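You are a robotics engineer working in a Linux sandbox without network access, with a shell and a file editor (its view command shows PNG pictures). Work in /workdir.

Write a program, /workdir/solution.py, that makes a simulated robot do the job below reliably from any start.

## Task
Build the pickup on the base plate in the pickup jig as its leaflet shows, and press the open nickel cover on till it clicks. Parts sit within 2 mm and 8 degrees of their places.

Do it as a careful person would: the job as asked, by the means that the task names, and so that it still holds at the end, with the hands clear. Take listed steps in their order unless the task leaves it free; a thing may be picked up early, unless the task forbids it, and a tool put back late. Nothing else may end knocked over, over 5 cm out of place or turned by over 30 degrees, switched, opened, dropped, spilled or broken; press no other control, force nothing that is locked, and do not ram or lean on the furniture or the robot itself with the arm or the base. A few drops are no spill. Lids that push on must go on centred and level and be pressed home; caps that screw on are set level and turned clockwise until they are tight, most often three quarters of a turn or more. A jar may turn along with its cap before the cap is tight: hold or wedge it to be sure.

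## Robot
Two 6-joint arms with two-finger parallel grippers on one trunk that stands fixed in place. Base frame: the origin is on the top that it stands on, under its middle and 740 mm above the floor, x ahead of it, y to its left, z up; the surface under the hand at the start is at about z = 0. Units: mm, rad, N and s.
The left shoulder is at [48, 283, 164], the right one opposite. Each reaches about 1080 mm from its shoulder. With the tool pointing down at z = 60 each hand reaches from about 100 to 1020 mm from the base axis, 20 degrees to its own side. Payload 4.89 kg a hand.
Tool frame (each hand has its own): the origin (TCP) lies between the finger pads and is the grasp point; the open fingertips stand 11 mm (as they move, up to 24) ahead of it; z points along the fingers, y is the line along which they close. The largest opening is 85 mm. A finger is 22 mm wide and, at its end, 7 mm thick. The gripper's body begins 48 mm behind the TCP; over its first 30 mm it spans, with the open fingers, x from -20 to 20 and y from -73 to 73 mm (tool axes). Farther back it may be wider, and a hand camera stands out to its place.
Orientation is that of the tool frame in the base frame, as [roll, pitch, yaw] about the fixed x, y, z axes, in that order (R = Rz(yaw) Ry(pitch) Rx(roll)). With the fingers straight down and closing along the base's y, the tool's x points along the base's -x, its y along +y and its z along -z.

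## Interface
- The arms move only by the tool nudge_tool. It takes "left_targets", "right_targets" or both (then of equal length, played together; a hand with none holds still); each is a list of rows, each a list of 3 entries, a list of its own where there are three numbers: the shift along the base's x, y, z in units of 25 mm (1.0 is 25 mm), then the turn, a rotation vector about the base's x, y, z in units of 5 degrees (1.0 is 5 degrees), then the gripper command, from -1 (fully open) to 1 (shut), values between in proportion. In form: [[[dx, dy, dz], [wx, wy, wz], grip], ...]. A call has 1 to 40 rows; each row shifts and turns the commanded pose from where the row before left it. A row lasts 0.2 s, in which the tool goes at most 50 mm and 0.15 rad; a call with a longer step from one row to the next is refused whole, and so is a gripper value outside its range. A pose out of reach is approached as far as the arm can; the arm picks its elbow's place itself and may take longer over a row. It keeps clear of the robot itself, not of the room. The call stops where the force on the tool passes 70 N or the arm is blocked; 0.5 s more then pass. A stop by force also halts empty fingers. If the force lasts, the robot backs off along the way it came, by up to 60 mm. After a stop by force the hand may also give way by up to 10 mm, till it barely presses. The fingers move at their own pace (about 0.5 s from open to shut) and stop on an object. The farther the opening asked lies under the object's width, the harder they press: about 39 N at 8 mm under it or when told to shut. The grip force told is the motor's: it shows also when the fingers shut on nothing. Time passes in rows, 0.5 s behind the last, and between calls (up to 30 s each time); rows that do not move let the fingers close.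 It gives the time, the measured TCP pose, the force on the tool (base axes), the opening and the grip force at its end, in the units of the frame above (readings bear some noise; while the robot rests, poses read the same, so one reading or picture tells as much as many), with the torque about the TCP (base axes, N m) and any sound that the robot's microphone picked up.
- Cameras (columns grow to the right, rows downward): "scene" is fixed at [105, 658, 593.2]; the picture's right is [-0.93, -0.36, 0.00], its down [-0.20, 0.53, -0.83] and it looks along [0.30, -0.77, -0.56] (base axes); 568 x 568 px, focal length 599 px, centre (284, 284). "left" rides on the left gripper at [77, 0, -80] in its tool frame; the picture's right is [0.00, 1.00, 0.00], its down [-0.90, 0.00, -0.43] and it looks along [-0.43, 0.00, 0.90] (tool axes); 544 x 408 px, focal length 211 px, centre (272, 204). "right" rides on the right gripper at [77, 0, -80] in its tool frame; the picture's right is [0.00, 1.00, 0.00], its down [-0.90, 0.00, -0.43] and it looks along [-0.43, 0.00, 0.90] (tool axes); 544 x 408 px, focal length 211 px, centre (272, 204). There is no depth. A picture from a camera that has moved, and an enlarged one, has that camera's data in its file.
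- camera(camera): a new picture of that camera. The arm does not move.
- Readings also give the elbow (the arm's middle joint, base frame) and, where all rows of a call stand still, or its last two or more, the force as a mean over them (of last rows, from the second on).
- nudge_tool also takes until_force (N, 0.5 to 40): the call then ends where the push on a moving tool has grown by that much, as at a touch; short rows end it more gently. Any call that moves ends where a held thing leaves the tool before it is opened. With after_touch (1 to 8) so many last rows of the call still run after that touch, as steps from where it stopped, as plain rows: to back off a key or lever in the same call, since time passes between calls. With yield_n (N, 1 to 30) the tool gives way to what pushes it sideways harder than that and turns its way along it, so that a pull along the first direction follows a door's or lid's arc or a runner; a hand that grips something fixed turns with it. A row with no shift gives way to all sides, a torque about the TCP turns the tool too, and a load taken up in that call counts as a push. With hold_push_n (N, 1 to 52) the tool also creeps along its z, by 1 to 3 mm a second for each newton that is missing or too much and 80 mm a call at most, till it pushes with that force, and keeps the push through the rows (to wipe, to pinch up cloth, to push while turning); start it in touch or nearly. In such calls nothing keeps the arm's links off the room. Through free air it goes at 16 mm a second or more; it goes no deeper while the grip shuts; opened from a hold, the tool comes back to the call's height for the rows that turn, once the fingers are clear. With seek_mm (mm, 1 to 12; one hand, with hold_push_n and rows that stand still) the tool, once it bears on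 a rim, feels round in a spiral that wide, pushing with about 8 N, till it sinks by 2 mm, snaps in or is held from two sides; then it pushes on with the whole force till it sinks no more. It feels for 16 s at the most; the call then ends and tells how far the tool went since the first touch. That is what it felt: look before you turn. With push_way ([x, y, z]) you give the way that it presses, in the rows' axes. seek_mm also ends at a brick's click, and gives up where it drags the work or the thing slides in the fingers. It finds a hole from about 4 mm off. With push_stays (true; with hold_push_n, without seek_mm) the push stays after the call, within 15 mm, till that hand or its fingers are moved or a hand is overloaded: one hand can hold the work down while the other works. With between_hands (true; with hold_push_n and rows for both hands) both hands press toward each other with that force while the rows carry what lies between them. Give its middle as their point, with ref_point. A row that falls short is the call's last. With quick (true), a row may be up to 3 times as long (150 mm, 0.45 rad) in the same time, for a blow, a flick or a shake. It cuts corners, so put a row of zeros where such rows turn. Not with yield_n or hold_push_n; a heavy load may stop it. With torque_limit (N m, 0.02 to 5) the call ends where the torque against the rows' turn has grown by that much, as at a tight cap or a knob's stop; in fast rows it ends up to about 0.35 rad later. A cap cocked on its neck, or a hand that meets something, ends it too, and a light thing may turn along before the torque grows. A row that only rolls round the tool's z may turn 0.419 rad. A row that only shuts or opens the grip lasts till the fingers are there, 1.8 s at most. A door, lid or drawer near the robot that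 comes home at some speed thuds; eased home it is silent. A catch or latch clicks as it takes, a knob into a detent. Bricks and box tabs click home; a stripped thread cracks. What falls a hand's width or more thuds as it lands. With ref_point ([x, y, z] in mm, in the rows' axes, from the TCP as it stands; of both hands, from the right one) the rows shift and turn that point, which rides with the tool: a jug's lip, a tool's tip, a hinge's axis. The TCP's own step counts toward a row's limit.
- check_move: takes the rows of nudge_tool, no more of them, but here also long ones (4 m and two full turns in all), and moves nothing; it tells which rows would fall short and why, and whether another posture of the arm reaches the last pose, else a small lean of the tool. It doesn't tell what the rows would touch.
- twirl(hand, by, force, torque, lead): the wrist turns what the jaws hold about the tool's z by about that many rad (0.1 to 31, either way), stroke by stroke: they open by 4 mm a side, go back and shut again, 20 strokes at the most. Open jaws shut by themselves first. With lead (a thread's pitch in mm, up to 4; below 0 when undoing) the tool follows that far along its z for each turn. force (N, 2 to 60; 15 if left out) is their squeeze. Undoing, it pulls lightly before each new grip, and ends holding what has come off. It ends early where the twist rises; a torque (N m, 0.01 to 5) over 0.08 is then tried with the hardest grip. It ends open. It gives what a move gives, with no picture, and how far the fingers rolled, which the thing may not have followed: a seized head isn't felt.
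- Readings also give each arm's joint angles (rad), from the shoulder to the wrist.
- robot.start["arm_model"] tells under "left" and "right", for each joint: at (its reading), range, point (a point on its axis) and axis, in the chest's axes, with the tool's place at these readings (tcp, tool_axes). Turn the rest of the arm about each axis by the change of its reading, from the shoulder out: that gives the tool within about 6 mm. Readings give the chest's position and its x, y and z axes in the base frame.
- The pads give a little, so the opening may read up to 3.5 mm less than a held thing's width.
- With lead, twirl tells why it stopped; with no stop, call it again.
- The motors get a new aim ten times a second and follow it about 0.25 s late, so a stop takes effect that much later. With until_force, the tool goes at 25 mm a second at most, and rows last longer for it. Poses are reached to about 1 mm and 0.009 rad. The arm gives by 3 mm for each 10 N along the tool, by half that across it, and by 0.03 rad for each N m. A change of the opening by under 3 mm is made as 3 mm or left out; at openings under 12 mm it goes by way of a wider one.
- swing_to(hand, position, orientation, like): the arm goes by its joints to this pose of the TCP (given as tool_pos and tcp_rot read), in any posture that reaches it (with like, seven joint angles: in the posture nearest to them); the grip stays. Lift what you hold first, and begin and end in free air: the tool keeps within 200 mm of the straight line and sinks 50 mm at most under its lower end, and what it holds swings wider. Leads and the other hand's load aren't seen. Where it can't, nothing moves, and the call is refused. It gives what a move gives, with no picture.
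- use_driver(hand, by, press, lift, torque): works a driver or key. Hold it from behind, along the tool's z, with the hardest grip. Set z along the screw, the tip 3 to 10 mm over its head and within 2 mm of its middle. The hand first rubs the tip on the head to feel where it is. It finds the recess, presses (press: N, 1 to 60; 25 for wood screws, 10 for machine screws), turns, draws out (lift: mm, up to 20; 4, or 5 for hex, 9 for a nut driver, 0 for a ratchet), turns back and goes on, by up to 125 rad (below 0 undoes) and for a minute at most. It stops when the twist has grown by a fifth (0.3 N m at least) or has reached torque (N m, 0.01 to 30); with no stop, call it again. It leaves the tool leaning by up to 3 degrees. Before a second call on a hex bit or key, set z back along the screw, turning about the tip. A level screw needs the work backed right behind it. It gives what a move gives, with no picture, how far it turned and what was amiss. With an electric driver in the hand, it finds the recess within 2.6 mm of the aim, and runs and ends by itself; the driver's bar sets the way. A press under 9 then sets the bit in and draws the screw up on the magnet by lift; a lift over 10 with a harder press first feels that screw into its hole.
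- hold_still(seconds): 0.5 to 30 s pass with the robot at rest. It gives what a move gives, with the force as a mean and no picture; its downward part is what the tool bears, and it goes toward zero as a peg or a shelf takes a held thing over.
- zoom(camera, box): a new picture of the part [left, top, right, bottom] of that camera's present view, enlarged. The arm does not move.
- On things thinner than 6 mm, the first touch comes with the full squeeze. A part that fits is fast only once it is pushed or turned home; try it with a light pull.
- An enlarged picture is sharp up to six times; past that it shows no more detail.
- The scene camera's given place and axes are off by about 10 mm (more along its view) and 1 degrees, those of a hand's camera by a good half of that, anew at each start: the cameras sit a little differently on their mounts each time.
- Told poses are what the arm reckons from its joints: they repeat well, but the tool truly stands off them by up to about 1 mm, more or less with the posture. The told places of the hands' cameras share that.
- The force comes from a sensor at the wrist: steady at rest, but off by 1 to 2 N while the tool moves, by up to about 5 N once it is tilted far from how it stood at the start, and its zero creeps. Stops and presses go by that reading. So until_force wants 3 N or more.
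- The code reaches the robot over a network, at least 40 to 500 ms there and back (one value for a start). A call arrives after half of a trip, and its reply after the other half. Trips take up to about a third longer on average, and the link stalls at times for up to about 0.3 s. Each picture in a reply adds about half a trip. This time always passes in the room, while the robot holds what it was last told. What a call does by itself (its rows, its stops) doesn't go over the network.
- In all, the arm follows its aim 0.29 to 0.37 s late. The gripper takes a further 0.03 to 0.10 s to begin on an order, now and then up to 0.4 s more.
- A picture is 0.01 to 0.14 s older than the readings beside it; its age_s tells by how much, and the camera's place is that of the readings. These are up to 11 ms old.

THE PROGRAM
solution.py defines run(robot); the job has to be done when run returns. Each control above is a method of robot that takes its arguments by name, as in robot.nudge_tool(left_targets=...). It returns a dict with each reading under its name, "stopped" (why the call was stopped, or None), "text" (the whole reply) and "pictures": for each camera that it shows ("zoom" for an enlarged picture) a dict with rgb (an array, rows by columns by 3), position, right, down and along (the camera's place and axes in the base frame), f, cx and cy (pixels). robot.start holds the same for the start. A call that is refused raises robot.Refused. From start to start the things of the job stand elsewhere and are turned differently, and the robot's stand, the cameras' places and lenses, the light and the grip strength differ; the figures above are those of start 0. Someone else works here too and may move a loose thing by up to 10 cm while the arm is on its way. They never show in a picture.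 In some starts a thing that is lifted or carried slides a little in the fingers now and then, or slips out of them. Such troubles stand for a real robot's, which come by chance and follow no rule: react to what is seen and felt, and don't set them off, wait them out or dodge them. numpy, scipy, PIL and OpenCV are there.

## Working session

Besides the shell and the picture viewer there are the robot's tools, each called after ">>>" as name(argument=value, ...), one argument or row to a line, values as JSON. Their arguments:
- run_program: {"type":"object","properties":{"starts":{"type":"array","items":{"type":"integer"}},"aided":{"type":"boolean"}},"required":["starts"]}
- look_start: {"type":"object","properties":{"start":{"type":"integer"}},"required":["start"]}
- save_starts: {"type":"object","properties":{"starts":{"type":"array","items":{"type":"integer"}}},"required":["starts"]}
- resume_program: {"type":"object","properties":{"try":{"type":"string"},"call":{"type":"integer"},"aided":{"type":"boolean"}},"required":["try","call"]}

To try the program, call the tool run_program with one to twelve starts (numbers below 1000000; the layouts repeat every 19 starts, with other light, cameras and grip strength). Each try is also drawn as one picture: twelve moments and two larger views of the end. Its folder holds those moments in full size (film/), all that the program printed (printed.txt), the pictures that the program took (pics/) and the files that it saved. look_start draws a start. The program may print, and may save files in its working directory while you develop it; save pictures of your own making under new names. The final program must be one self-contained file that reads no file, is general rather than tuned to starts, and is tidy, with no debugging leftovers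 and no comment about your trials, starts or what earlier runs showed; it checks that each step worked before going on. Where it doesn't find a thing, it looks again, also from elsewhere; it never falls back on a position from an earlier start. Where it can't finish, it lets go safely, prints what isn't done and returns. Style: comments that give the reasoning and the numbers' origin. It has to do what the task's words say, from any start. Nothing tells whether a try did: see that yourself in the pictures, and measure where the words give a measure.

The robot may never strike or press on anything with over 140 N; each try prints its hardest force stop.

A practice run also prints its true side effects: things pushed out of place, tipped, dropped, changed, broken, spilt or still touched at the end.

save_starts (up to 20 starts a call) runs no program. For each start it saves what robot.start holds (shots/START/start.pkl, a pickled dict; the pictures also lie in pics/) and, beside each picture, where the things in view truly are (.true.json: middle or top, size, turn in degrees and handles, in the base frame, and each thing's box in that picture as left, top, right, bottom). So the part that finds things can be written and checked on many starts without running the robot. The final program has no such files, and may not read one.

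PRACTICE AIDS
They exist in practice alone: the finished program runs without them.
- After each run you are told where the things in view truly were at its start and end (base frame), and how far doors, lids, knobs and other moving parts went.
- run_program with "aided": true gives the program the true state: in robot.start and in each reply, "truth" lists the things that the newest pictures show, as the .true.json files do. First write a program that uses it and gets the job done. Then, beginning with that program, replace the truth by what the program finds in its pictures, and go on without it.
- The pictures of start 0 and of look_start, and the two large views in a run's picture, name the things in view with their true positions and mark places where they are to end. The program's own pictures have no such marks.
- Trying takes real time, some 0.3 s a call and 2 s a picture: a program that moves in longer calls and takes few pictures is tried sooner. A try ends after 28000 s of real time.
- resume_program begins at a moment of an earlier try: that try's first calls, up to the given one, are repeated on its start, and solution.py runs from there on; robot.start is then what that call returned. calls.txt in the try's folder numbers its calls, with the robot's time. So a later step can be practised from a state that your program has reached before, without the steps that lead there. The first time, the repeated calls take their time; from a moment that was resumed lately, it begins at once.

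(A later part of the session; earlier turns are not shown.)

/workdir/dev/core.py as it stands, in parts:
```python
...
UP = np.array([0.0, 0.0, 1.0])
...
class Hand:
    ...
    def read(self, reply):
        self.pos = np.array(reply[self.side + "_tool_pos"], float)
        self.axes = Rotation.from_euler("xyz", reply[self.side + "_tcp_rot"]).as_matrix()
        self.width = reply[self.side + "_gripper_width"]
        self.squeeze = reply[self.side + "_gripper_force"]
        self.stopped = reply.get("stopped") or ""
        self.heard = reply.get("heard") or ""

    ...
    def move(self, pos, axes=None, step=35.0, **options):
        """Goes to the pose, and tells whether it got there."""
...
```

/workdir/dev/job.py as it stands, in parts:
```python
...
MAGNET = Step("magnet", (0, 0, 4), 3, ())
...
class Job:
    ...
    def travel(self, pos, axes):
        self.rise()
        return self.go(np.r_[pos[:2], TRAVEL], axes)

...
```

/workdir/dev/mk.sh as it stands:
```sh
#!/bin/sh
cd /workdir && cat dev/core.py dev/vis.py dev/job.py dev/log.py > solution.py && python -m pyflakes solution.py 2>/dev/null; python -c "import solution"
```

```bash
        tips = Pose(hand.pos + hand.axes[:, 2] * fingertip(hand.width), axes)
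        view = hand.look(tips.at(11, 0, 18), 80)
        seen = best(fit([view], "fingers", Pose(tips.at(x, y, 0), axes), [1, 1, 0, 0, 0, 0], (8, 5, 3))
                    for x in np.arange(-3.6, 4, 1.2) for y in np.arange(-3.6, 4, 1.2))
        if seen.score < 0.6:
            return False
        hand.mount[:3] -= (seen.pos - tips.pos) @ hand.axes @ CAMERA_AXES
        self.plate.pos -= seen.pos - tips.pos
        return True

    # Moving about

    def go(self, pos, axes):
        return self.hand.reaches((pos, axes)) and self.hand.move(pos, axes)

    def rise(self):
        if self.hand.pos[2] < TRAVEL - 10:
            self.hand.move([*self.hand.aim[:2], TRAVEL], step=15)

    def travel(self, pos, axes):
        self.rise()
        return self.go(np.r_[pos[:2], TRAVEL], axes)

    def can_reach(self, pos, axes):
        return self.hand.reaches((np.r_[pos[:2], TRAVEL], axes), (pos, axes))

    def lower(self, pos, force=4.0, step=4.0):
        """Goes down until the tool touches (under 3 N the sensor is not sure), and tells how much height was left."""
        self.hand.move(pos, step=step, until_force=force)
        return self.hand.pos[2] - pos[2]

    # Finding parts

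    def overlook(self, point, eye, span):
        """A picture of point from eye; but the hand stays short of the leaflet, which stands 210 mm beyond the jig."""
        self.rise()
        self.hand.overlook(point, np.minimum(eye, [self.plate.pos[0] + 130, np.inf, np.inf]))
        return self.hand.look(point, span)

    def tile(self, point, share):
        """A picture of the bench round point. The hand goes that share of the way from the jig, and leans for more."""
        point = np.r_[point[:2], self.bench]
        return point, self.overlook(point, np.r_[(self.plate.pos + share * (point - self.plate.pos))[:2], 360], 345)

    def survey(self):
        """Nine overlapping tiles round the jig. Each survey looks from elsewhere, so that glare and shade move."""
        shift = np.array([[0, 0, 0], [-30, 50, 0], [-50, -50, 0]])[self.surveys % 3]
        self.tiles = [self.tile(self.plate.pos + [x, way * y, 0] + shift, 0.6)
                      for x, way in ((130, 1), (-20, -1), (-170, 1)) for y in (-240, 0, 240)]
        self.wood = np.median([view.rgb[::8, ::8] for _, view in self.tiles], axis=(0, 1, 2))
        self.guesses, self.surveys = {}, self.surveys + 1

    def on_paper(self, view, point, kind):
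        """The leaflet draws the parts at about their true size; but there they have white round them, not wood."""
        ring = arc(point, SIZES[kind].half_length + 12, 36)[:, :3]
        return np.mean(blueness(colours(view, ring)) > 1.3 * blueness(self.wood)) > 0.5

    def shiny(self, view, part, kind):
        """Whether the brighter part of a supposed slug is steel: lighter in blue than its surroundings, and grey."""
        length = SIZES[kind].half_length - 1
        seen = colours(view, [part.at(u, v, 0) for u in (-1, 0, 1) for v in np.linspace(-length, length, 7)])
        lit = seen[np.argsort(seen[:, 2])[-4]]
        around = np.percentile(colours(view, arc(part.pos, 10, 24)[:, :3])[:, 2], 30)
        return lit[2] > 1.1 * around and blueness(lit) > 1.2 * blueness(self.wood)

    def candidates(self, kind, tiles):
        """Where the tiles may show such a part, the likeliest first, each with the place from which it was seen."""
        small = "slug" in kind
        found = []
        for point, view in tiles:
            centre = point + UP * SIZES[kind].height
            if small:
                seen = [match([view], kind, spot, SIZES[kind].half_length, turns_of(kind), 0.5)[0]
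                        for spot in glints(view, centre, [125, 175]) if not self.on_paper(view, spot, kind)]
                seen = [part for part in seen if part.score > 0.45 and self.shiny(view, part, kind)]
            else:
                seen = [part for floor in (0, RACK_TOP, 30)  # on the bench, on the rack or board, on the pickup
                        for part in match([view], kind, centre + UP * floor, [110, 150], turns_of(kind), 1.0, 3)]
                seen = [part for part in seen if part.score > 0.6 and not self.on_paper(view, part.pos, kind)]
            found += [(part, view.eye) for part in seen]
        distinct = []
        for part, eye in sorted(found, key=lambda item: -item[0].score):
            if all(flat_distance(part.pos, other.pos) > (6 if small else 14) for other, _ in distinct):
                distinct.append((part, eye))
        return distinct[:(24 if small else 6) if len(tiles) > 1 else 4]

    def confirm(self, kind, guess, eye):
        """Looks at a candidate from above and from 100 mm aside, which also gives its height. None if it is false."""
        small = "slug" in kind
        aside = about_z(60 + 30 * (self.surveys % 3)) @ np.r_[guess.pos[:2] - self.hand.base, 0]
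        aside *= np.copysign(100, aside @ (self.plate.pos - guess.pos)) / np.linalg.norm(aside)
        above = np.r_[guess.pos[:2], 260]
        views = [self.overlook(guess.pos, above + shift, 110 if small else 170) for shift in (0, aside)]
        turns = turns_of(kind, yaw_of(guess.axes), 16 if small else 4, 2)
        if not small:
            leans = SLANTS + (ROLLS if SIZES[kind].half_width > 8 else ())
            turns = [axes @ turn(lean) for axes in turns for lean in leans]
        # The part lies on the line of sight on which it was first seen, at most as high as on top of the pickup.
        heights = self.bench + SIZES[kind].height + np.arange(0, 43, 2 if small else 3.5)
        ray, cell = (guess.pos - eye) / (guess.pos - eye)[2], 0.35 if small else 0.6
        found = best(match(views, kind, eye + ray * (z - eye[2]), 7, turns, cell)[0] for z in heights)
        turning = {"slug": [0, 0, 0], "tumbled slug": [0.3, 0, 0.2]}.get(kind, [0.1, 0.1, 0.05])
        part = fit(views, kind, triangulate(views, kind, found), [1, 1, 2] + turning)
        if part.score < 0.62 or not self.looks_like(kind, part, views) or self.built_in(kind, part):
            return None
        # Where it rests on the bench or the rack, their known height is surer than that from two views.
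        level = np.eye(3) if kind == "slug" else about_z(yaw_of(part.axes))
        for floor in (0, RACK_TOP) if kind in ("magnet", "spacer") else (0,):
            top = self.bench + floor + SIZES[kind].height
            if abs(part.pos[2] - top) < 3 and part.axes[2, 2] > 0.98:
                part = fit(views[:1], kind, Pose([*part.pos[:2], top], level), [1, 1, 0, 0, 0, turning[2]], (3, 2))
                return Sighting(kind, part, views[0], True)
        return Sighting(kind, part, views[0], False)

    def looks_like(self, kind, part, views):
        """Tells the part from other things of much the same outline."""
        def paint(offsets):
            return colour(views[0], [part.at(u, v + w, 0) for v in POLES for u, w in offsets])

        def rival(shape):
            return fit(views, shape, part, [0.3, 0.3, 0.5, 0, 0, 0], (3, 2)).score

        middle = paint([(-1, -1), (-1, 1), (1, -1), (1, 1)])
        if "slug" in kind:
            return self.shiny(views[0], part, kind)
        if kind in ("cover", "overturned cover"):
            return part.score > rival("overturned cover" if kind == "cover" else "cover")
        if kind == "tipped cover":  # a plain rectangle, which stray edges bear out more easily than other shapes
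            return part.score > 0.75
        if kind == "overturned coil":  # its underside shows no poles
            return rival("cream coil") < 0.68
        if kind == "tipped coil":  # the copper winding
            return middle[0] > 1.45 * middle[1]
        if "coil" in kind:  # dark holes in a cream flange, or bright screws in a black one
            return (middle.sum() < 0.75 * paint([(-5.5, 0), (5.5, 0)]).sum()) == (kind == "cream coil")
        if "spacer" in kind:  # maple is lighter than the bench
            return middle.sum() > 0.9 * self.wood.sum()
        return blueness(middle) > 1.25 * blueness(self.wood)  # the magnet is grey

    def built_in(self, kind, part):
        """Whether this is a part that already sits in the pickup. The reaches are under half a step to a neighbour."""
        small = "slug" in kind
        reach = [3, 3, 10] if small else [7.5, 7.5, 3.5]
        done = [step for step in STEPS if step not in self.to_do and (step in SLUGS) == small]
        return any(np.linalg.norm((part.pos - self.seat(step).pos) / reach) < 1 for step in done)

    def first_confirmed(self, kinds, tiles, guesses):
        """Goes through the clear candidates of all kinds, then the doubtful ones. guesses keeps those not yet tried."""
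        for least in (0.7, 0.0):
            for kind in kinds:
                if kind not in guesses:
                    guesses[kind] = self.candidates(kind, tiles)
                while guesses[kind] and guesses[kind][0][0].score > least:
                    seen = self.confirm(kind, *guesses[kind].pop(0))
                    if seen:
                        return seen
        return None

    def find(self, kind):
        """Looks where the hand last had the part, then where the last survey showed one, then in up to three more."""
        kinds = (kind,) + FALLEN[kind]
        seen = self.last_seen is not None and self.first_confirmed(kinds, [self.tile(self.last_seen, 0.9)], {})
        for search in range(4):
            if not seen:
                if search or not self.tiles:
                    self.survey()
                seen = self.first_confirmed(kinds, self.tiles, self.guesses)
        if not seen:
            raise Stuck("no %s was found" % kind)
        return seen

    def measure(self, kind, part, half, least, view=None):
        """The part's pose from close by, at its known height; None unless it scores least within half mm of part."""
        small, round_ = "slug" in kind, kind in ("slug", "slug top")
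        view = view or self.hand.look(part.pos, 45 if small else 105)
        turns = [part.axes] if round_ else turns_near(part.axes, 4, 1)
        found = match([view], kind, part.pos, half, turns, 0.15 if small else 0.3)[0]
        if found.score < least:
            return None
        return fit([view], kind, found, [1, 1, 0, 0, 0, 0 if round_ else 0.03], (4, 3, 2))

    def free_spots(self, length):
        """Spots and yaws on the bench, the roomiest first, with a free lane of that length beyond them."""
        if not self.tiles:
            self.survey()
        centre = np.r_[self.plate.pos[:2], self.bench]
        busy = True
        for point, view in self.tiles:  # things have strong edges, the bench's grain has not
            grid, flat, shown = flatten(view, centre, (220, 320), 2.0)
            here = shown & (np.abs(grid - point)[..., :2] < [90, 140]).all(-1)
            busy = np.where(here, np.linalg.norm(directions(flat, 0.33), axis=2) > 0.5, busy)
        busy = ndimage.binary_opening(busy, np.ones((2, 2)))
        busy[[0, -1]] = busy[:, [0, -1]] = True
        room = 2.0 * ndimage.distance_transform_edt(~busy)
        spots = []
        for spot in grid[::5, ::5].reshape(-1, 3):
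            if not 340 < flat_distance(spot, self.hand.base) < 780:  # well within reach, even for a leaning tool
                continue
            for swing in range(-60, 61, 15) if length else [0]:
                yaw = self.hand.heading(spot) + swing
                lane = spot + np.outer(np.linspace(0, length, 9), about_z(yaw)[:, 0])
                cells = np.clip(np.round((lane - grid[0, 0])[:, :2] / 2).astype(int), 0, np.array(room.shape) - 1)
                if lane[:, 0].max() < centre[0] + 120:  # short of the leaflet
                    # 60 mm is room enough for the fingers round any part; beyond that, near and straight is better.
                    merit = min(room[tuple(cells.T)].min(), 60) - flat_distance(spot, centre) / 100 - abs(swing) / 30
                    spots.append((merit, spot, yaw))
        return [(spot, yaw) for _, spot, yaw in sorted(spots, key=lambda item: -item[0])]

    # Taking parts and setting them down

    def grips(self, seen, offset):
        """The grips within the arm's range, each with a cost: the plain one is cheapest, leaning ones reach further."""
        kind, part = seen.kind, seen.pose
        depth = 2 * top_over_frame(kind, part) + 0.5 if kind == "tumbled slug" else SIZES[kind].depth
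        doubt = 0.0 if seen.flat else 2.0
        costs = {}
        for twist in range(-180, 180, 15 if kind == "slug" else 90):
            # In the pickup the fingers have room beside the magnet, but only at the ends of the other long parts.
            usual = seen.flat and (kind == "slug" or (twist % 180 == 90) == (kind in ("magnet", "tumbled slug")))
            grips = [Grip(kind, twist, 0, offset * usual, depth, doubt, usual)]
            grips += [Grip(kind, twist, pitch, 7 * np.sign(pitch), depth, doubt) for pitch in (-12, -24, -36, 12, 22)]
            if twist % 180 == 0 and kind != "slug":  # with the pads' very edge, for a part that lies against a wall
                edge = 9.7 if kind == "tumbled slug" else 12.5
                grips += [Grip(kind, twist, 0, s * edge, depth, doubt, usual and s * offset > 0) for s in (-1, 1)]
            for grip in grips:
                pos, axes = grip.pose(part)
                wrist = flat_distance(pos - 240 * axes[:, 2], self.hand.base)
                if abs(wrap(yaw_of(axes) - self.hand.heading(pos))) < 155 and 255 < wrist < 930:
                    overhang = max(0, (pos + 100 * axes[:, 0] - self.plate.pos)[0] - 200)  # the camera at the leaflet
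                    slant = abs(part.axes[2, 0 if twist % 180 else 1])  # one finger would meet the part too high
                    costs[grip] = (0.4 * (not grip.usual) + abs(grip.pitch) / 150 + abs(grip.offset - offset) / 50
                                   + abs(yaw_of(axes)) / 3000 + overhang / 50 + 2 * slant)
        return costs

    def take(self, seen, offset):
        """Takes the part with the cheapest grip, counting the edges that show where the fingers would go as a cost."""
        part, costs = seen.pose, self.grips(seen, offset)
        _, flat, _ = flatten(seen.view, part.pos - UP * 0.3 * SIZES[seen.kind].height, 64, 0.8)
        clutter, blocked = np.linalg.norm(directions(flat, 0.3), axis=2), 0
        while costs and blocked < 6:
            grip = min(costs, key=lambda grip: costs[grip] + clutter[grip.footprint(part)].mean())
            del costs[grip]
            if self.can_reach(*grip.pose(part)):
                if self.grasp(grip, part):
                    return grip
                clutter[grip.footprint(part)] += 0.6
                blocked += 1
        raise Lost("the fingers found no room round the %s" % seen.kind)

    def grasp(self, grip, part):
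        """Measures the part twice more on the way down, and lifts it. False where the fingers land on something."""
        hand, kind, depth = self.hand, grip.kind, grip.depth
        self.travel(*grip.pose(part))
        hand.open_to(grip.opening)
        part = self.measure(kind, part, 3.5, 0.6)
        if part:
            if self.lower(grip.pose(part)[0] + UP * (depth + 9)) > 2:
                return False
            part = self.measure(kind, part, 4.0, 0.5)
        if not part:
            raise Lost("the %s is no longer there" % kind)
        pos, axes = grip.pose(part)
        hand.move(pos + UP * (depth + 6), axes)
        if self.lower(pos - UP * grip.doubt, step=1.2) > max(1.3, depth - 5) + 2 * grip.doubt:
            return False
        # The squeeze grows by about 4 N for each mm asked under the width. Coils and cover get all of it; bars and
        # slugs about 14 N, since a hard squeeze on their few mm of face would flick them away if they slid.
        hand.open_to(grip.width - (4.5 if depth < 6 else 10))
        if hand.squeeze < 5 or abs(hand.width - grip.width) > 2.5:
            raise Lost("the fingers did not close on the %s" % kind)
        # The closing fingers have centred the part between them and turned it square to them.
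        axes = hand.axes.T @ about_z(yaw_of(hand.axes) - grip.twist)
        self.held, hand.loaded = Pose((part.pos - hand.pos) @ hand.axes * [1, 0, 1], axes), True
        hand.move(hand.aim + UP * 8, step=3)
        return True

    def release(self, margin=8.0):
        """Opens by no more than margin, so that the fingers keep clear of what stands beside them, and lifts."""
        hand = self.hand
        self.held, hand.loaded = None, False
        hand.open_to(hand.width + margin)
        hand.move(hand.aim + UP * 20, step=5)

    def set_down(self, spot, axes, margin=8.0):
        """Lowers the held part over the spot until it or the fingers touch, and lets go."""
        lowest = max(-(axes @ [edge, 0, fingertip(self.hand.width)])[2] for edge in (-11, 11))
        pos = spot + UP * lowest
        self.travel(pos, axes)
        if self.lower(pos + UP * 20) < 1.5:
            self.lower(pos - UP * 2, 3.0, 0.8)
        self.release(margin)

    def park(self, pitch):
        """Sets the held part down in the open, from where it can be taken afresh."""
        for spot, yaw in self.free_spots(0)[:20]:
            axes = tool_axes(yaw, pitch)
            if self.can_reach(spot + UP * 20, axes):
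                return self.set_down(spot, axes)
        raise Stuck("there is no free spot on the bench")

    def turn_over(self, seen):
        """One move toward setting a fallen part upright: into the yard, or, if it lies there, over by a quarter turn.

        For that it is taken at a pitch of -65 and put at +21. Any steeper, the gripper's body would meet the bench;
        the 4 degrees that are missing the part settles by itself. The leaning hand needs a free lane of 170 mm.
        """
        kind, part = seen.kind, seen.pose
        across = 90 * (kind == "tumbled slug")  # a slug is stood on its end, other parts are rolled about their length
        if self.yard:
            spot, yaw = self.yard
            twist = yaw - yaw_of(part.axes)
            if seen.flat and flat_distance(part.pos, spot) < 30 and abs(wrap(twist - across, 180)) < 20:
                # The part is to stick out beyond the pads, so that it is what lands on the bench.
                offset, depth = (-9.3, 5.4) if across else (-14.0, SIZES[kind].height + 0.5)
                if self.grasp(Grip(kind, 90 * round(twist / 90), -65, offset, depth), part):
                    return self.set_down(spot, tool_axes(yaw, 21))
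        self.survey()
        self.yard = next(((spot, yaw) for spot, yaw in self.free_spots(170)[:40]
                          if self.can_reach(spot + UP * 18, tool_axes(yaw, -65))), None)
        if not self.yard:
            raise Stuck("there is no room on the bench to set the %s upright" % kind)
        spot, yaw = self.yard
        grip = self.take(seen, 0.0)
        self.set_down(spot, tool_axes(yaw + wrap(across + grip.twist, 180), grip.pitch), 4.0 if across else 8.0)

    # Building

    def seat(self, step):
        base = self.coil if step in SLUGS else self.plate
        return Pose(base.at(*step.place), base.axes)

    def sight(self):
        """A picture of the pickup, in which what takes the next part is measured anew.

        The plate has about 1 mm of play in the jig and the coils 0.4 mm on their pins, so each part can shift them.
        """
        view = self.hand.look(self.plate.at(0, 0, 8), 105)
        to_come = self.to_do[0 if self.held else 1:]  # with empty fingers the step in work may be on already
        if CREAM_COIL in to_come:
            shape = "plate" if BLACK_COIL in to_come else "plate's free half"
            self.plate = self.measure(shape, self.plate, 2.5, 0.5, view) or self.plate
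        elif self.coil and to_come:
            self.coil = self.measure("cream coil", self.coil, 2.5, 0.5, view) or self.coil
            black = to_come == [COVER] and self.measure("black coil", self.seat(BLACK_COIL), 2.5, 0.5, view)
            if black:  # the cover has to pass over both coils
                halfway = turn(turn_vector(black.axes @ self.coil.axes.T) / 2)
                self.plate = Pose((black.pos + self.coil.pos) / 2 - UP * BLACK_COIL.place[2], halfway @ self.coil.axes)
        return view

    def inspect(self):
        """Looks at the pickup with the hand drawn back by 30 mm, where the fingers do not hide it."""
        axes = tool_axes(wrap(yaw_of(self.plate.axes), 180))
        self.travel(self.plate.pos - 30 * axes[:, 0], axes)
        return self.sight()

    def seated(self, step, view, slack=0.0):
        """Whether the part shows in its place, well within the task's 2 mm and 8 degrees where it has that much play.

        The camera looks on at a slant, so a part that stands too high shows shifted as well.
        """
        target = self.seat(step)
        if step in SLUGS:  # an empty hole has much the same outline, but the colour of the bobbin
            part = self.measure("slug top", target, 2.5, 0.5, view)
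            if not part or flat_distance(part.pos, target.pos) > 1.4 + slack:
                return False
            top = colour(view, arc(part.pos, 0.8, 8)[:, :3])
            bobbin = colour(view, [target.at(u, v, -3) for u in (-5.5, 5.5) for v in (-2, 0, 2)])
            return blueness(top) > 1.13 * blueness(bobbin)
        part = self.measure(step.kind, target, 2.5, 0.6, view)
        limit = 1.3 if step in (MAGNET, *SPACERS) else 2.0
        return bool(part and flat_distance(part.pos, target.pos) < limit + slack
                    and abs(wrap(yaw_of(part.axes) - yaw_of(target.axes))) < 3)

    def check_hold(self, kind):
        """Measures the part in the fingers. False where it has slid or turned too far to be built in from this grip."""
        hand, small = self.hand, kind == "slug"
        part = Pose(hand.pos + hand.axes @ self.held.pos, hand.axes @ self.held.axes)
        view = hand.look(part.at(0, 0, -5 * small), 40 if small else 105)
        shape = "held slug" if small else kind
        found = match([view], shape, part.pos, 2.5, [part.axes], 0.15 if small else 0.3)[0]
        seen = fit([view], shape, found, [1, 1, 0.1, 0, 0, 0] if small else [1, 1, 0.2, 0.01, 0.01, 0.02], (4, 3, 2))
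        # A spacer's ends are hidden by the pads, which centre it anyway. They also hide much of a slug.
        inner = Pose((seen.pos - hand.pos) @ hand.axes * [1, kind != "spacer", 1], hand.axes.T @ seen.axes)
        if found.score < (0.35 if small else 0.5) or abs(inner.pos[0] - self.held.pos[0]) > 1.5:
            return False
        self.held = inner
        return True

    def tool_for(self, step):
        """The tool's pose with the held part in its seat, and the camera on the robot's side where it can be."""
        target = self.seat(step)
        twist = 0 if step in SLUGS else yaw_of(DOWN @ self.held.axes)
        ahead = self.hand.heading(target.pos) if step == MAGNET else 0
        axes = tool_axes(ahead + wrap(yaw_of(target.axes) - twist - ahead, 180))
        return target.pos - axes @ self.held.pos, axes

    def line_up(self, step):
        """Brings the part's lower end over its seat.

        Shifts come in steps of about 1 mm; the rest is made up by tilting, whose steps move that end by 0.3 mm.
        """
        hand, height = self.hand, SIZES[step.kind].height
        tip = self.held.at(0, 0, -height)
        aim = self.seat(step).at(0, 0, -height) + AIMS[self.insertions[step] % len(AIMS)]
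        self.insertions[step] += 1
        for _ in range(3):
            miss = (aim - hand.pos - hand.axes @ tip) * [1, 1, 0]
            if np.linalg.norm(miss) < 0.25:
                break
            if np.linalg.norm(miss) > 0.7:
                hand.move(hand.aim + 0.7 * miss)
            else:
                hand.move(hand.aim, turn(np.cross(miss, UP) / max(tip[2], 30)) @ hand.aim_axes)

    def insert(self, kind, z):
        """Lowers the part with a light push, and tells whether it went in rather than landing on a pin or a rim."""
        xy = self.hand.aim[:2]
        if kind == "slug":  # 3.6 mm into its hole the fingertips are about to meet the coil; it slides home from there
            return self.lower([*xy, z + 7.4], 5, 0.6) < 1.4
        # Aiming 2.5 mm too low makes up for the arm's give. A part that missed is left at least 7 mm high.
        left = self.lower([*xy, z - 2.5], 8 if "coil" in kind else 6, 0.7) - 2.5
        return left < (5.0 if kind == "cover" else 2.8)

    def put(self, step):
        """Builds the held part in and lets go. False, still holding it, where that cannot be done from this grip."""
        hand = self.hand
        pos, axes = self.tool_for(step)
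        back = 60 if step == MAGNET else 30  # drawn back by that much, the held part does not hide its seat
        self.travel(pos - back * axes[:, 0], axes)
        if not self.check_hold(step.kind):
            return False
        if step.hides:
            view = self.sight()
            disturbed = [other for other in step.hides if not self.seated(other, view, 0.5)]
            if disturbed:
                self.to_do[:0] = disturbed
                return False
        for _ in range(4):
            # Part and seat are measured from one pose close to the last, so that the errors of both cancel.
            pos, axes = self.tool_for(step)
            hand.move(pos - back * axes[:, 0] + UP * (step.entry + 16), axes, step=15)
            if not self.check_hold(step.kind):
                return False
            self.sight()
            pos, axes = self.tool_for(step)
            hand.move(pos + UP * (step.entry + 8), axes, step=15)
            hand.move(pos + UP * (step.entry + 2), step=3)
            self.line_up(step)
            if self.insert(step.kind, pos[2]):
                self.release(5.5 if step.kind == "spacer" else 8.0)  # the jig's walls stand close to a spacer's ends
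                return True
            hand.move([*hand.aim[:2], pos[2] + step.entry + 16], step=5)
        return False

    def attempt(self, step):
        """Finds the step's part and brings it one move further: upright, into the open, or into its seat."""
        seen = self.find(step.kind)
        # Near the pads' edge a slug shows to the camera, and the fingers that hold a spacer stay clear of the pins.
        offset = {"slug": 6.0, "spacer": np.copysign(10.0, (self.plate.axes @ step.place)[0])}.get(step.kind, 0.0)
        try:
            if seen.kind != step.kind:
                self.turn_over(seen)
            else:
                grip = self.take(seen, offset)
                if not (grip.usual and self.put(step)):
                    self.park(grip.pitch)
        except Lost:
            self.release()
        self.last_seen = self.hand.pos

    def click_cover(self):
        """Presses on both ends of the cover's rim, a fingertip on each, until the latch is heard.

        A push fit takes up to 24 N. That is more than the friction of the pads passes on, so it is not pressed in the
        grip. The arm gives by 3 mm for each 10 N, so the aim lies well under the rim.
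        """
        hand = self.hand
        for force in (32, 40, 40):
            cover = self.measure("cover", self.seat(COVER), 2.5, 0.6, self.inspect()) or self.seat(COVER)
            hand.open_to(61)  # the tips then span 30.5 to 37.5 mm from the middle, the rim 32.4 to 36.5
            touch = cover.pos + UP * fingertip(hand.width)
            hand.move(touch + UP * 8, tool_axes(wrap(yaw_of(cover.axes), 180)), step=8)
            self.lower(touch - UP * 19, force, 0.7)
            clicked = "snap" in hand.heard or "click" in hand.heard
            for _ in range(2):  # the robot may end the first move as the load leaves the fingers
                hand.move([*hand.aim[:2], touch[2] + 15], step=4)
            if clicked:
                return
        raise Stuck("the cover is on but did not click")

    def build(self):
        """A step is done only when a picture shows its part in place. The leaflet's order holds throughout."""
        self.set_up()
        attempts = Counter()
        while self.to_do:
            step = self.to_do[0]
            attempts[step] += 1
            if attempts[step] > 16:  # setting an overturned part upright and building it in takes four
                raise Stuck("the %s could not be put in its place" % step.kind)
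            self.attempt(step)
            view = self.inspect()
            while self.to_do and attempts[self.to_do[0]] and self.seated(self.to_do[0], view):
                self.last_seen = None
                if self.to_do.pop(0) == CREAM_COIL:
                    # With the large parts gone from the bench, a new survey shows the slugs that they hid.
                    self.coil, self.tiles = self.seat(CREAM_COIL), []
        self.click_cover()

    def stand_clear(self):
        """Sets down whatever is still held, and lifts the hand off the work."""
        if self.held:
            try:
                self.park(0)
            except (Lost, Stuck):
                self.hand.loaded = False
                self.lower([*self.hand.aim[:2], self.bench + 25], 3.0)
                self.release()
        if self.hand:
            self.hand.move([*self.hand.aim[:2], max(self.hand.aim[2], 220)], step=15)


def run(robot):
    job = Job(robot)
    try:
        job.build()
    except (Stuck, robot.Refused) as reason:
        undone = [step.kind for step in job.to_do] + ["the cover's click"]
        print("Stopped: %s. Not done: %s." % (reason, ", ".join(undone)))
    job.stand_clear()
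EOF
awk 'length>120{print FILENAME": "FNR": "length}' dev/core.py dev/vis.py dev/job.py
python - <<'EOF'
s=open('/workdir/dev/log.py').read()
s=s.replace("press='',","insert='',").replace("free_spot='q'","free_spots='q'")
s=s.replace("wrapm(Hand, 'open_to', state=True)","""wrapm(Hand, 'open_to', state=True)
_hr = Hand.read
def _read(s, reply): _hr(s, reply); s.force = np.array(reply[s.side + '_wrist_force'])
Hand.read = _read""")
s=s.replace("if j and j.hand and hasattr(j, 'wood'):","if j and j.hand and j.wood is not None:")
open('/workdir/dev/log.py','w').write(s)
s=open('/workdir/dev/sm.py').read()
s=s.replace("('press',","('press','insert',")
open('/workdir/dev/sm.py','w').write(s)
EOF
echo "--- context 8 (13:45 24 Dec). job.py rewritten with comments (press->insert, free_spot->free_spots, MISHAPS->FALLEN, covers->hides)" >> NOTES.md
sh dev/mk.sh; wc -l solution.py; cat dev/res.py; cat dev/reconf.py
```

```text
1329 solution.py
# res.py run call experiment.py [todo_index] : builds solution.py that restores the job's state and runs exp(job)
import sys,pickle,subprocess
import numpy as np
run,call,exp=sys.argv[1],int(sys.argv[2]),sys.argv[3]
ev=pickle.load(open('/workdir/runs/%s/ev.pkl'%run,'rb'))
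S=[e for e in ev if e[0]=='state' and e[1]<=call]
if S: st=S[-1][2]
else:
    m=[e for e in ev if e[0]=='view' and e[1]<=call][-1][2]; p=[e for e in ev if e[0]=='fit' and e[2].startswith('plate')][-1]
    st=dict(side='left',mount=list(m['mount']),plate=(list(p[3]),p[4].tolist()),coil=None,held=None,todo=list(range(3,12)),wood=[140,110,80],grip=-1,last=None,lens=211.0)
if len(sys.argv)>4: st['todo']=list(range(int(sys.argv[4]),12))
head='''
STATE=%r
def _restore(s, robot):
    st=STATE; h=Hand.__new__(Hand); h.robot,h.side=robot,st['side']; h.base=np.array([60.,420 if h.side=='left' else -420])
    h.lens=dict(rgb=np.zeros((408,544,3)),f=st['lens']); h.mount=np.array(st['mount']); h.grip=st['grip']; h.loaded=False
    h.read(robot.hold_still(seconds=0.5)); h.aim,h.aim_axes=h.pos,h.axes
    P=lambda p: p and Pose(p[0],np.array(p[1]))
    s.hands=[h]; s.hand=h; s.plate,s.coil,s.held=P(st['plate']),P(st['coil']),P(st['held']); h.loaded=bool(s.held)
    s.last_seen=st['last'] and np.array(st['last']); s.to_do=[STEPS[i] for i in st['todo']]; s.yard=None
    s.tiles,s.guesses,s.surveys,s.insertions=[],{},0,Counter(); s.bench=s.plate.pos[2]-PLATE_TOP; s.wood=np.array(st['wood']); ST['job']=s
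Job.__init__=_restore; Job.set_up=lambda s: None; _build=Job.build
'''%(eval(repr(st).replace('np.float64','float').replace('np.float32','float')),)
src=''.join(open('/workdir/dev/'+f).read() for f in ('core.py','vis.py','job.py','log.py'))+head+open(exp).read()+'\nJob.build=exp\n'
open('/workdir/solution.py','w').write(src); compile(src,'s','exec')
exec(open('/workdir/dev/off.py').read()); exec(open('/workdir/dev/job.py').read())
import re
from multiprocessing import Pool
def one(d):
    res=[]
    R=Run(d); j=Job.__new__(Job); st=[e for e in R.ev if e[0]=='state'][-1][2]; j.wood=np.array(st['wood']); j.plate=Pose(st['plate'][0],np.eye(3)); j.bench=j.plate.pos[2]-26; j.to_do=list(STEPS); j.coil=j.plate; j.surveys=0
    class H: base=np.array([60,-420.])
    j.hand=H; global fit; f0=fit; F=[]
    def fit(v,*a): r=f0(v,*a); (len(v)==2 and F.append(r)); return r
    for l in R.log:
        m=re.match(r' *(\d+) +confirm \[(.*?) P\((\S+) (\S+) (\S+) y(\S+) t(\S+) s\S+ \[(\S+) (\S+) (\S+)\]\]',l)
        if not m or not ('spacer' in m[2] or 'magnet' in m[2]) or int(m[1])>1100 or 'None m0.'in l and float(l.split('None m')[1][:4])<.45: continue
        n=int(m[1]); k=m[2]; g=[float(x) for x in m.groups()[2:]]; vs=[R.view(n-2),R.view(n)]; it=iter(vs); j.overlook=lambda *a: next(it); F.clear()
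        r=j.confirm(k,Pose(g[:3],about_z(g[3])),np.array(g[5:])); p=F[0]
        if k=='slug' and abs(p.pos[0]-325)<2 and p.pos[2]>40: continue
        res.append(((k,'-> None' not in l),p.score,'%s:%d %d%s z%.1f t%d'%(d[-2:],n,100*p.score,'+F'[:1+r.flat] if r else '',p.pos[2],np.degrees(np.arccos(min(1,p.axes[2,2]))))))
    return res
res={}
with Pool(2) as P:
  for r in P.map(one,sys.argv[1:]):
    for k,*v in r: res.setdefault(k,[]).append(v)
for k,v in sorted(res.items()): print(k,len(v),' | '.join(x[1] for x in sorted(v)[::-1][:(22 if k[1] else 9)]))
```

>>> run_program(
  starts=[38,60],
  aided=false,
)

```text
start 38: the program ran to its end; ended at 705 s after 520 calls; force stops 0; side effects: none; picture: runs/037_start38/film.png
truly, at the start (base frame, mm): bar magnet middle [306.0, 158.0, 16.0], turned -92.0 degrees; maple spacer middle [278.0, 150.0, 16.0], turned -90.0 degrees; maple spacer middle [362.0, 150.0, 16.0], turned -90.0 degrees; cream slug coil middle [454.0, -200.0, 6.0], turned -1.0 degrees; black screw coil middle [205.0, -15.0, 6.0], turned -102.0 degrees; pole slug middle [250.0, 25.0, 7.0], turned -124.0 degrees; pole slug middle [307.0, 235.0, 7.0], turned 97.0 degrees; pole slug middle [268.0, -35.0, 7.0], turned 145.0 degrees; pole slug middle [168.0, -99.0, 7.0], turned 49.0 degrees; pole slug middle [506.0, -127.0, 7.0], turned -170.0 degrees; pole slug middle [439.0, -125.0, 7.0], turned 94.0 degrees; open nickel cover middle [457.0, -32.0, 9.0], turned 16.0 degrees; pickup leaflet middle [629.0, 0.0, 133.0], turned -90.0 degrees; tuner leaflet middle [629.0, 610.0, 133.0], turned -90.0 degrees; white bone nut middle [465.0, 475.0, 5.0], turned -90.0 degrees; cracked bridge middle [355.0, -350.0, 8.0], turned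 -90.0 degrees
truly, at the end (base frame, mm): bar magnet middle [336.0, -1.0, 28.0], turned 90.0 degrees; maple spacer middle [323.0, 0.0, 28.0], turned 90.0 degrees; maple spacer middle [349.0, -1.0, 28.0], turned -90.0 degrees; cream slug coil middle [327.0, -1.0, 35.0], turned -90.0 degrees; black screw coil middle [345.0, -1.0, 35.0], turned -90.0 degrees; pole slug middle [326.0, -26.0, 38.0], turned -125.0 degrees; pole slug middle [327.0, 14.0, 38.0], turned 97.0 degrees; pole slug middle [327.0, 24.0, 38.0], turned 145.0 degrees; pole slug middle [326.0, -16.0, 38.0], turned 49.0 degrees; pole slug middle [327.0, 4.0, 38.0], turned -160.0 degrees; pole slug middle [326.0, -6.0, 38.0], turned 94.0 degrees; open nickel cover middle [335.0, -1.0, 35.0], turned 90.0 degrees; pickup base plate middle [341.0, -14.0, 24.0], turned -90.0 degrees; pickup leaflet middle [629.0, 0.0, 133.0], turned -90.0 degrees; ukulele tuner middle [319.0, 318.0, 21.0], turned -90.0 degrees; tuner nut middle [250.0, 318.0, 3.0], turned -90.0 degrees
 calls 520 t 704.9 retries 0

start 60: the program ran to its end; ended at 686 s after 511 calls; force stops 0; side effects: none; picture: runs/037_start60/film.png
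truly, at the start (base frame, mm): bar magnet middle [279.0, 205.0, 16.0], turned -90.0 degrees; maple spacer middle [228.0, 200.0, 16.0], turned -90.0 degrees; maple spacer middle [312.0, 200.0, 16.0], turned -90.0 degrees; cream slug coil middle [426.0, 158.0, 6.0], turned 102.0 degrees; black screw coil middle [146.0, 123.0, 6.0], turned -80.0 degrees; pole slug middle [371.0, 150.0, 7.0], turned -53.0 degrees; pole slug middle [408.0, 103.0, 7.0], turned 62.0 degrees; open nickel cover middle [152.0, -81.0, 9.0], turned 63.0 degrees; pickup leaflet middle [578.0, 84.0, 133.0], turned -91.0 degrees; brass tuner washer middle [350.0, 390.0, 15.0], turned -90.0 degrees; cracked bridge middle [305.0, -300.0, 8.0], turned -90.0 degrees; resonator leaflet middle [579.0, -550.0, 133.0], turned -90.0 degrees
truly, at the end (base frame, mm): bar magnet middle [286.0, 52.0, 28.0], turned -90.0 degrees; maple spacer middle [297.0, 51.0, 28.0], turned -90.0 degrees; maple spacer middle [273.0, 51.0, 28.0], turned -89.0 degrees; cream slug coil middle [276.0, 51.0, 35.0], turned 90.0 degrees; black screw coil middle [295.0, 50.0, 35.0], turned -90.0 degrees; pole slug middle [276.0, 66.0, 38.0], turned -49.0 degrees; pole slug middle [277.0, 26.0, 38.0], turned -106.0 degrees; pole slug middle [276.0, 56.0, 38.0], turned 145.0 degrees; pole slug middle [276.0, 36.0, 38.0], turned 64.0 degrees; pole slug middle [276.0, 46.0, 38.0], turned -132.0 degrees; pole slug middle [276.0, 76.0, 38.0], turned -150.0 degrees; open nickel cover middle [285.0, 51.0, 35.0], turned 90.0 degrees; pickup base plate middle [291.0, 38.0, 24.0], turned -90.0 degrees; pickup leaflet middle [578.0, 84.0, 133.0], turned -91.0 degrees; ukulele tuner middle [269.0, 368.0, 21.0], turned -90.0 degrees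; tuner nut middle [200.0, 368.0, 3.0], turned -90.0 degrees
 calls 511 t 686.3 retries 1
```

View /workdir/runs/037_start60/film.png

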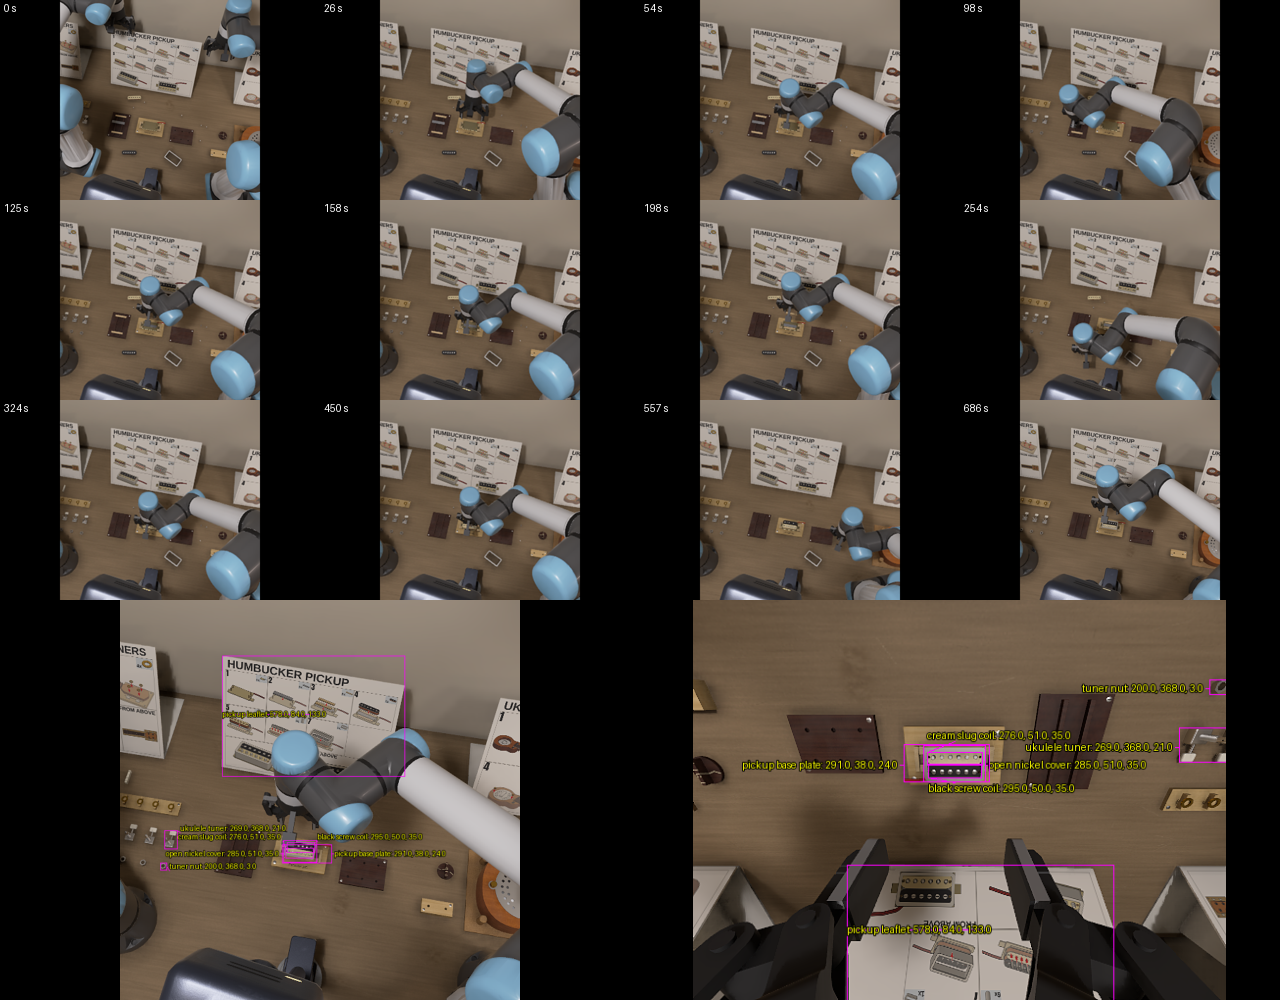

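```bash
cd /workdir; ls runs/037_start60 runs/037_start60/film; python dev/sm.py 037; df -h /workdir | tail -1; du -sh runs
```

```text
runs/037_start60:
calls.txt
ev.pkl
film
film.png
log.txt
pics
printed.txt
solution.py

runs/037_start60/film:
00_0s.png
01_26s.png
02_54s.png
03_98s.png
04_125s.png
05_158s.png
06_198s.png
07_254s.png
08_324s.png
09_450s.png
10_557s.png
11_686s.png
037_start38:  || spacer(-12.6,0): 111 check_holdF; 111 park; 122 seatedF; || : 520 END t=704  ;
037_start60:  || cover: 460 X put 'part slipped out of fingers'); 465 seatedF; || : 511 END t=686  ;
/dev/vda        252G  5.7G   76G   7% /
4.3G	runs
```

```bash
cd /workdir; python - <<'EOF'
s=open('dev/job.py').read()
s=s.replace('''"""Looks at the pickup with the hand drawn back by 30 mm, where the fingers do not hide it."""''','''"""Looks at the pickup with the fingers 30 mm beyond it, so that they do not hide it from the camera."""''')
s=s.replace('''        back = 60 if step == MAGNET else 30  # drawn back by that much, the held part does not hide its seat
        self.travel(pos - back * axes[:, 0], axes)''','''        beyond = 60 if step == MAGNET else 30  # that far past its seat, the held part does not hide it
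        self.travel(pos - beyond * axes[:, 0], axes)''')
s=s.replace("hand.move(pos - back * axes[:, 0] + UP * (step.entry + 16), axes, step=15)","hand.move(pos - beyond * axes[:, 0] + UP * (step.entry + 16), axes, step=15)")
open('dev/job.py','w').write(s)
EOF
sh dev/mk.sh
```

```text
(no output)
```

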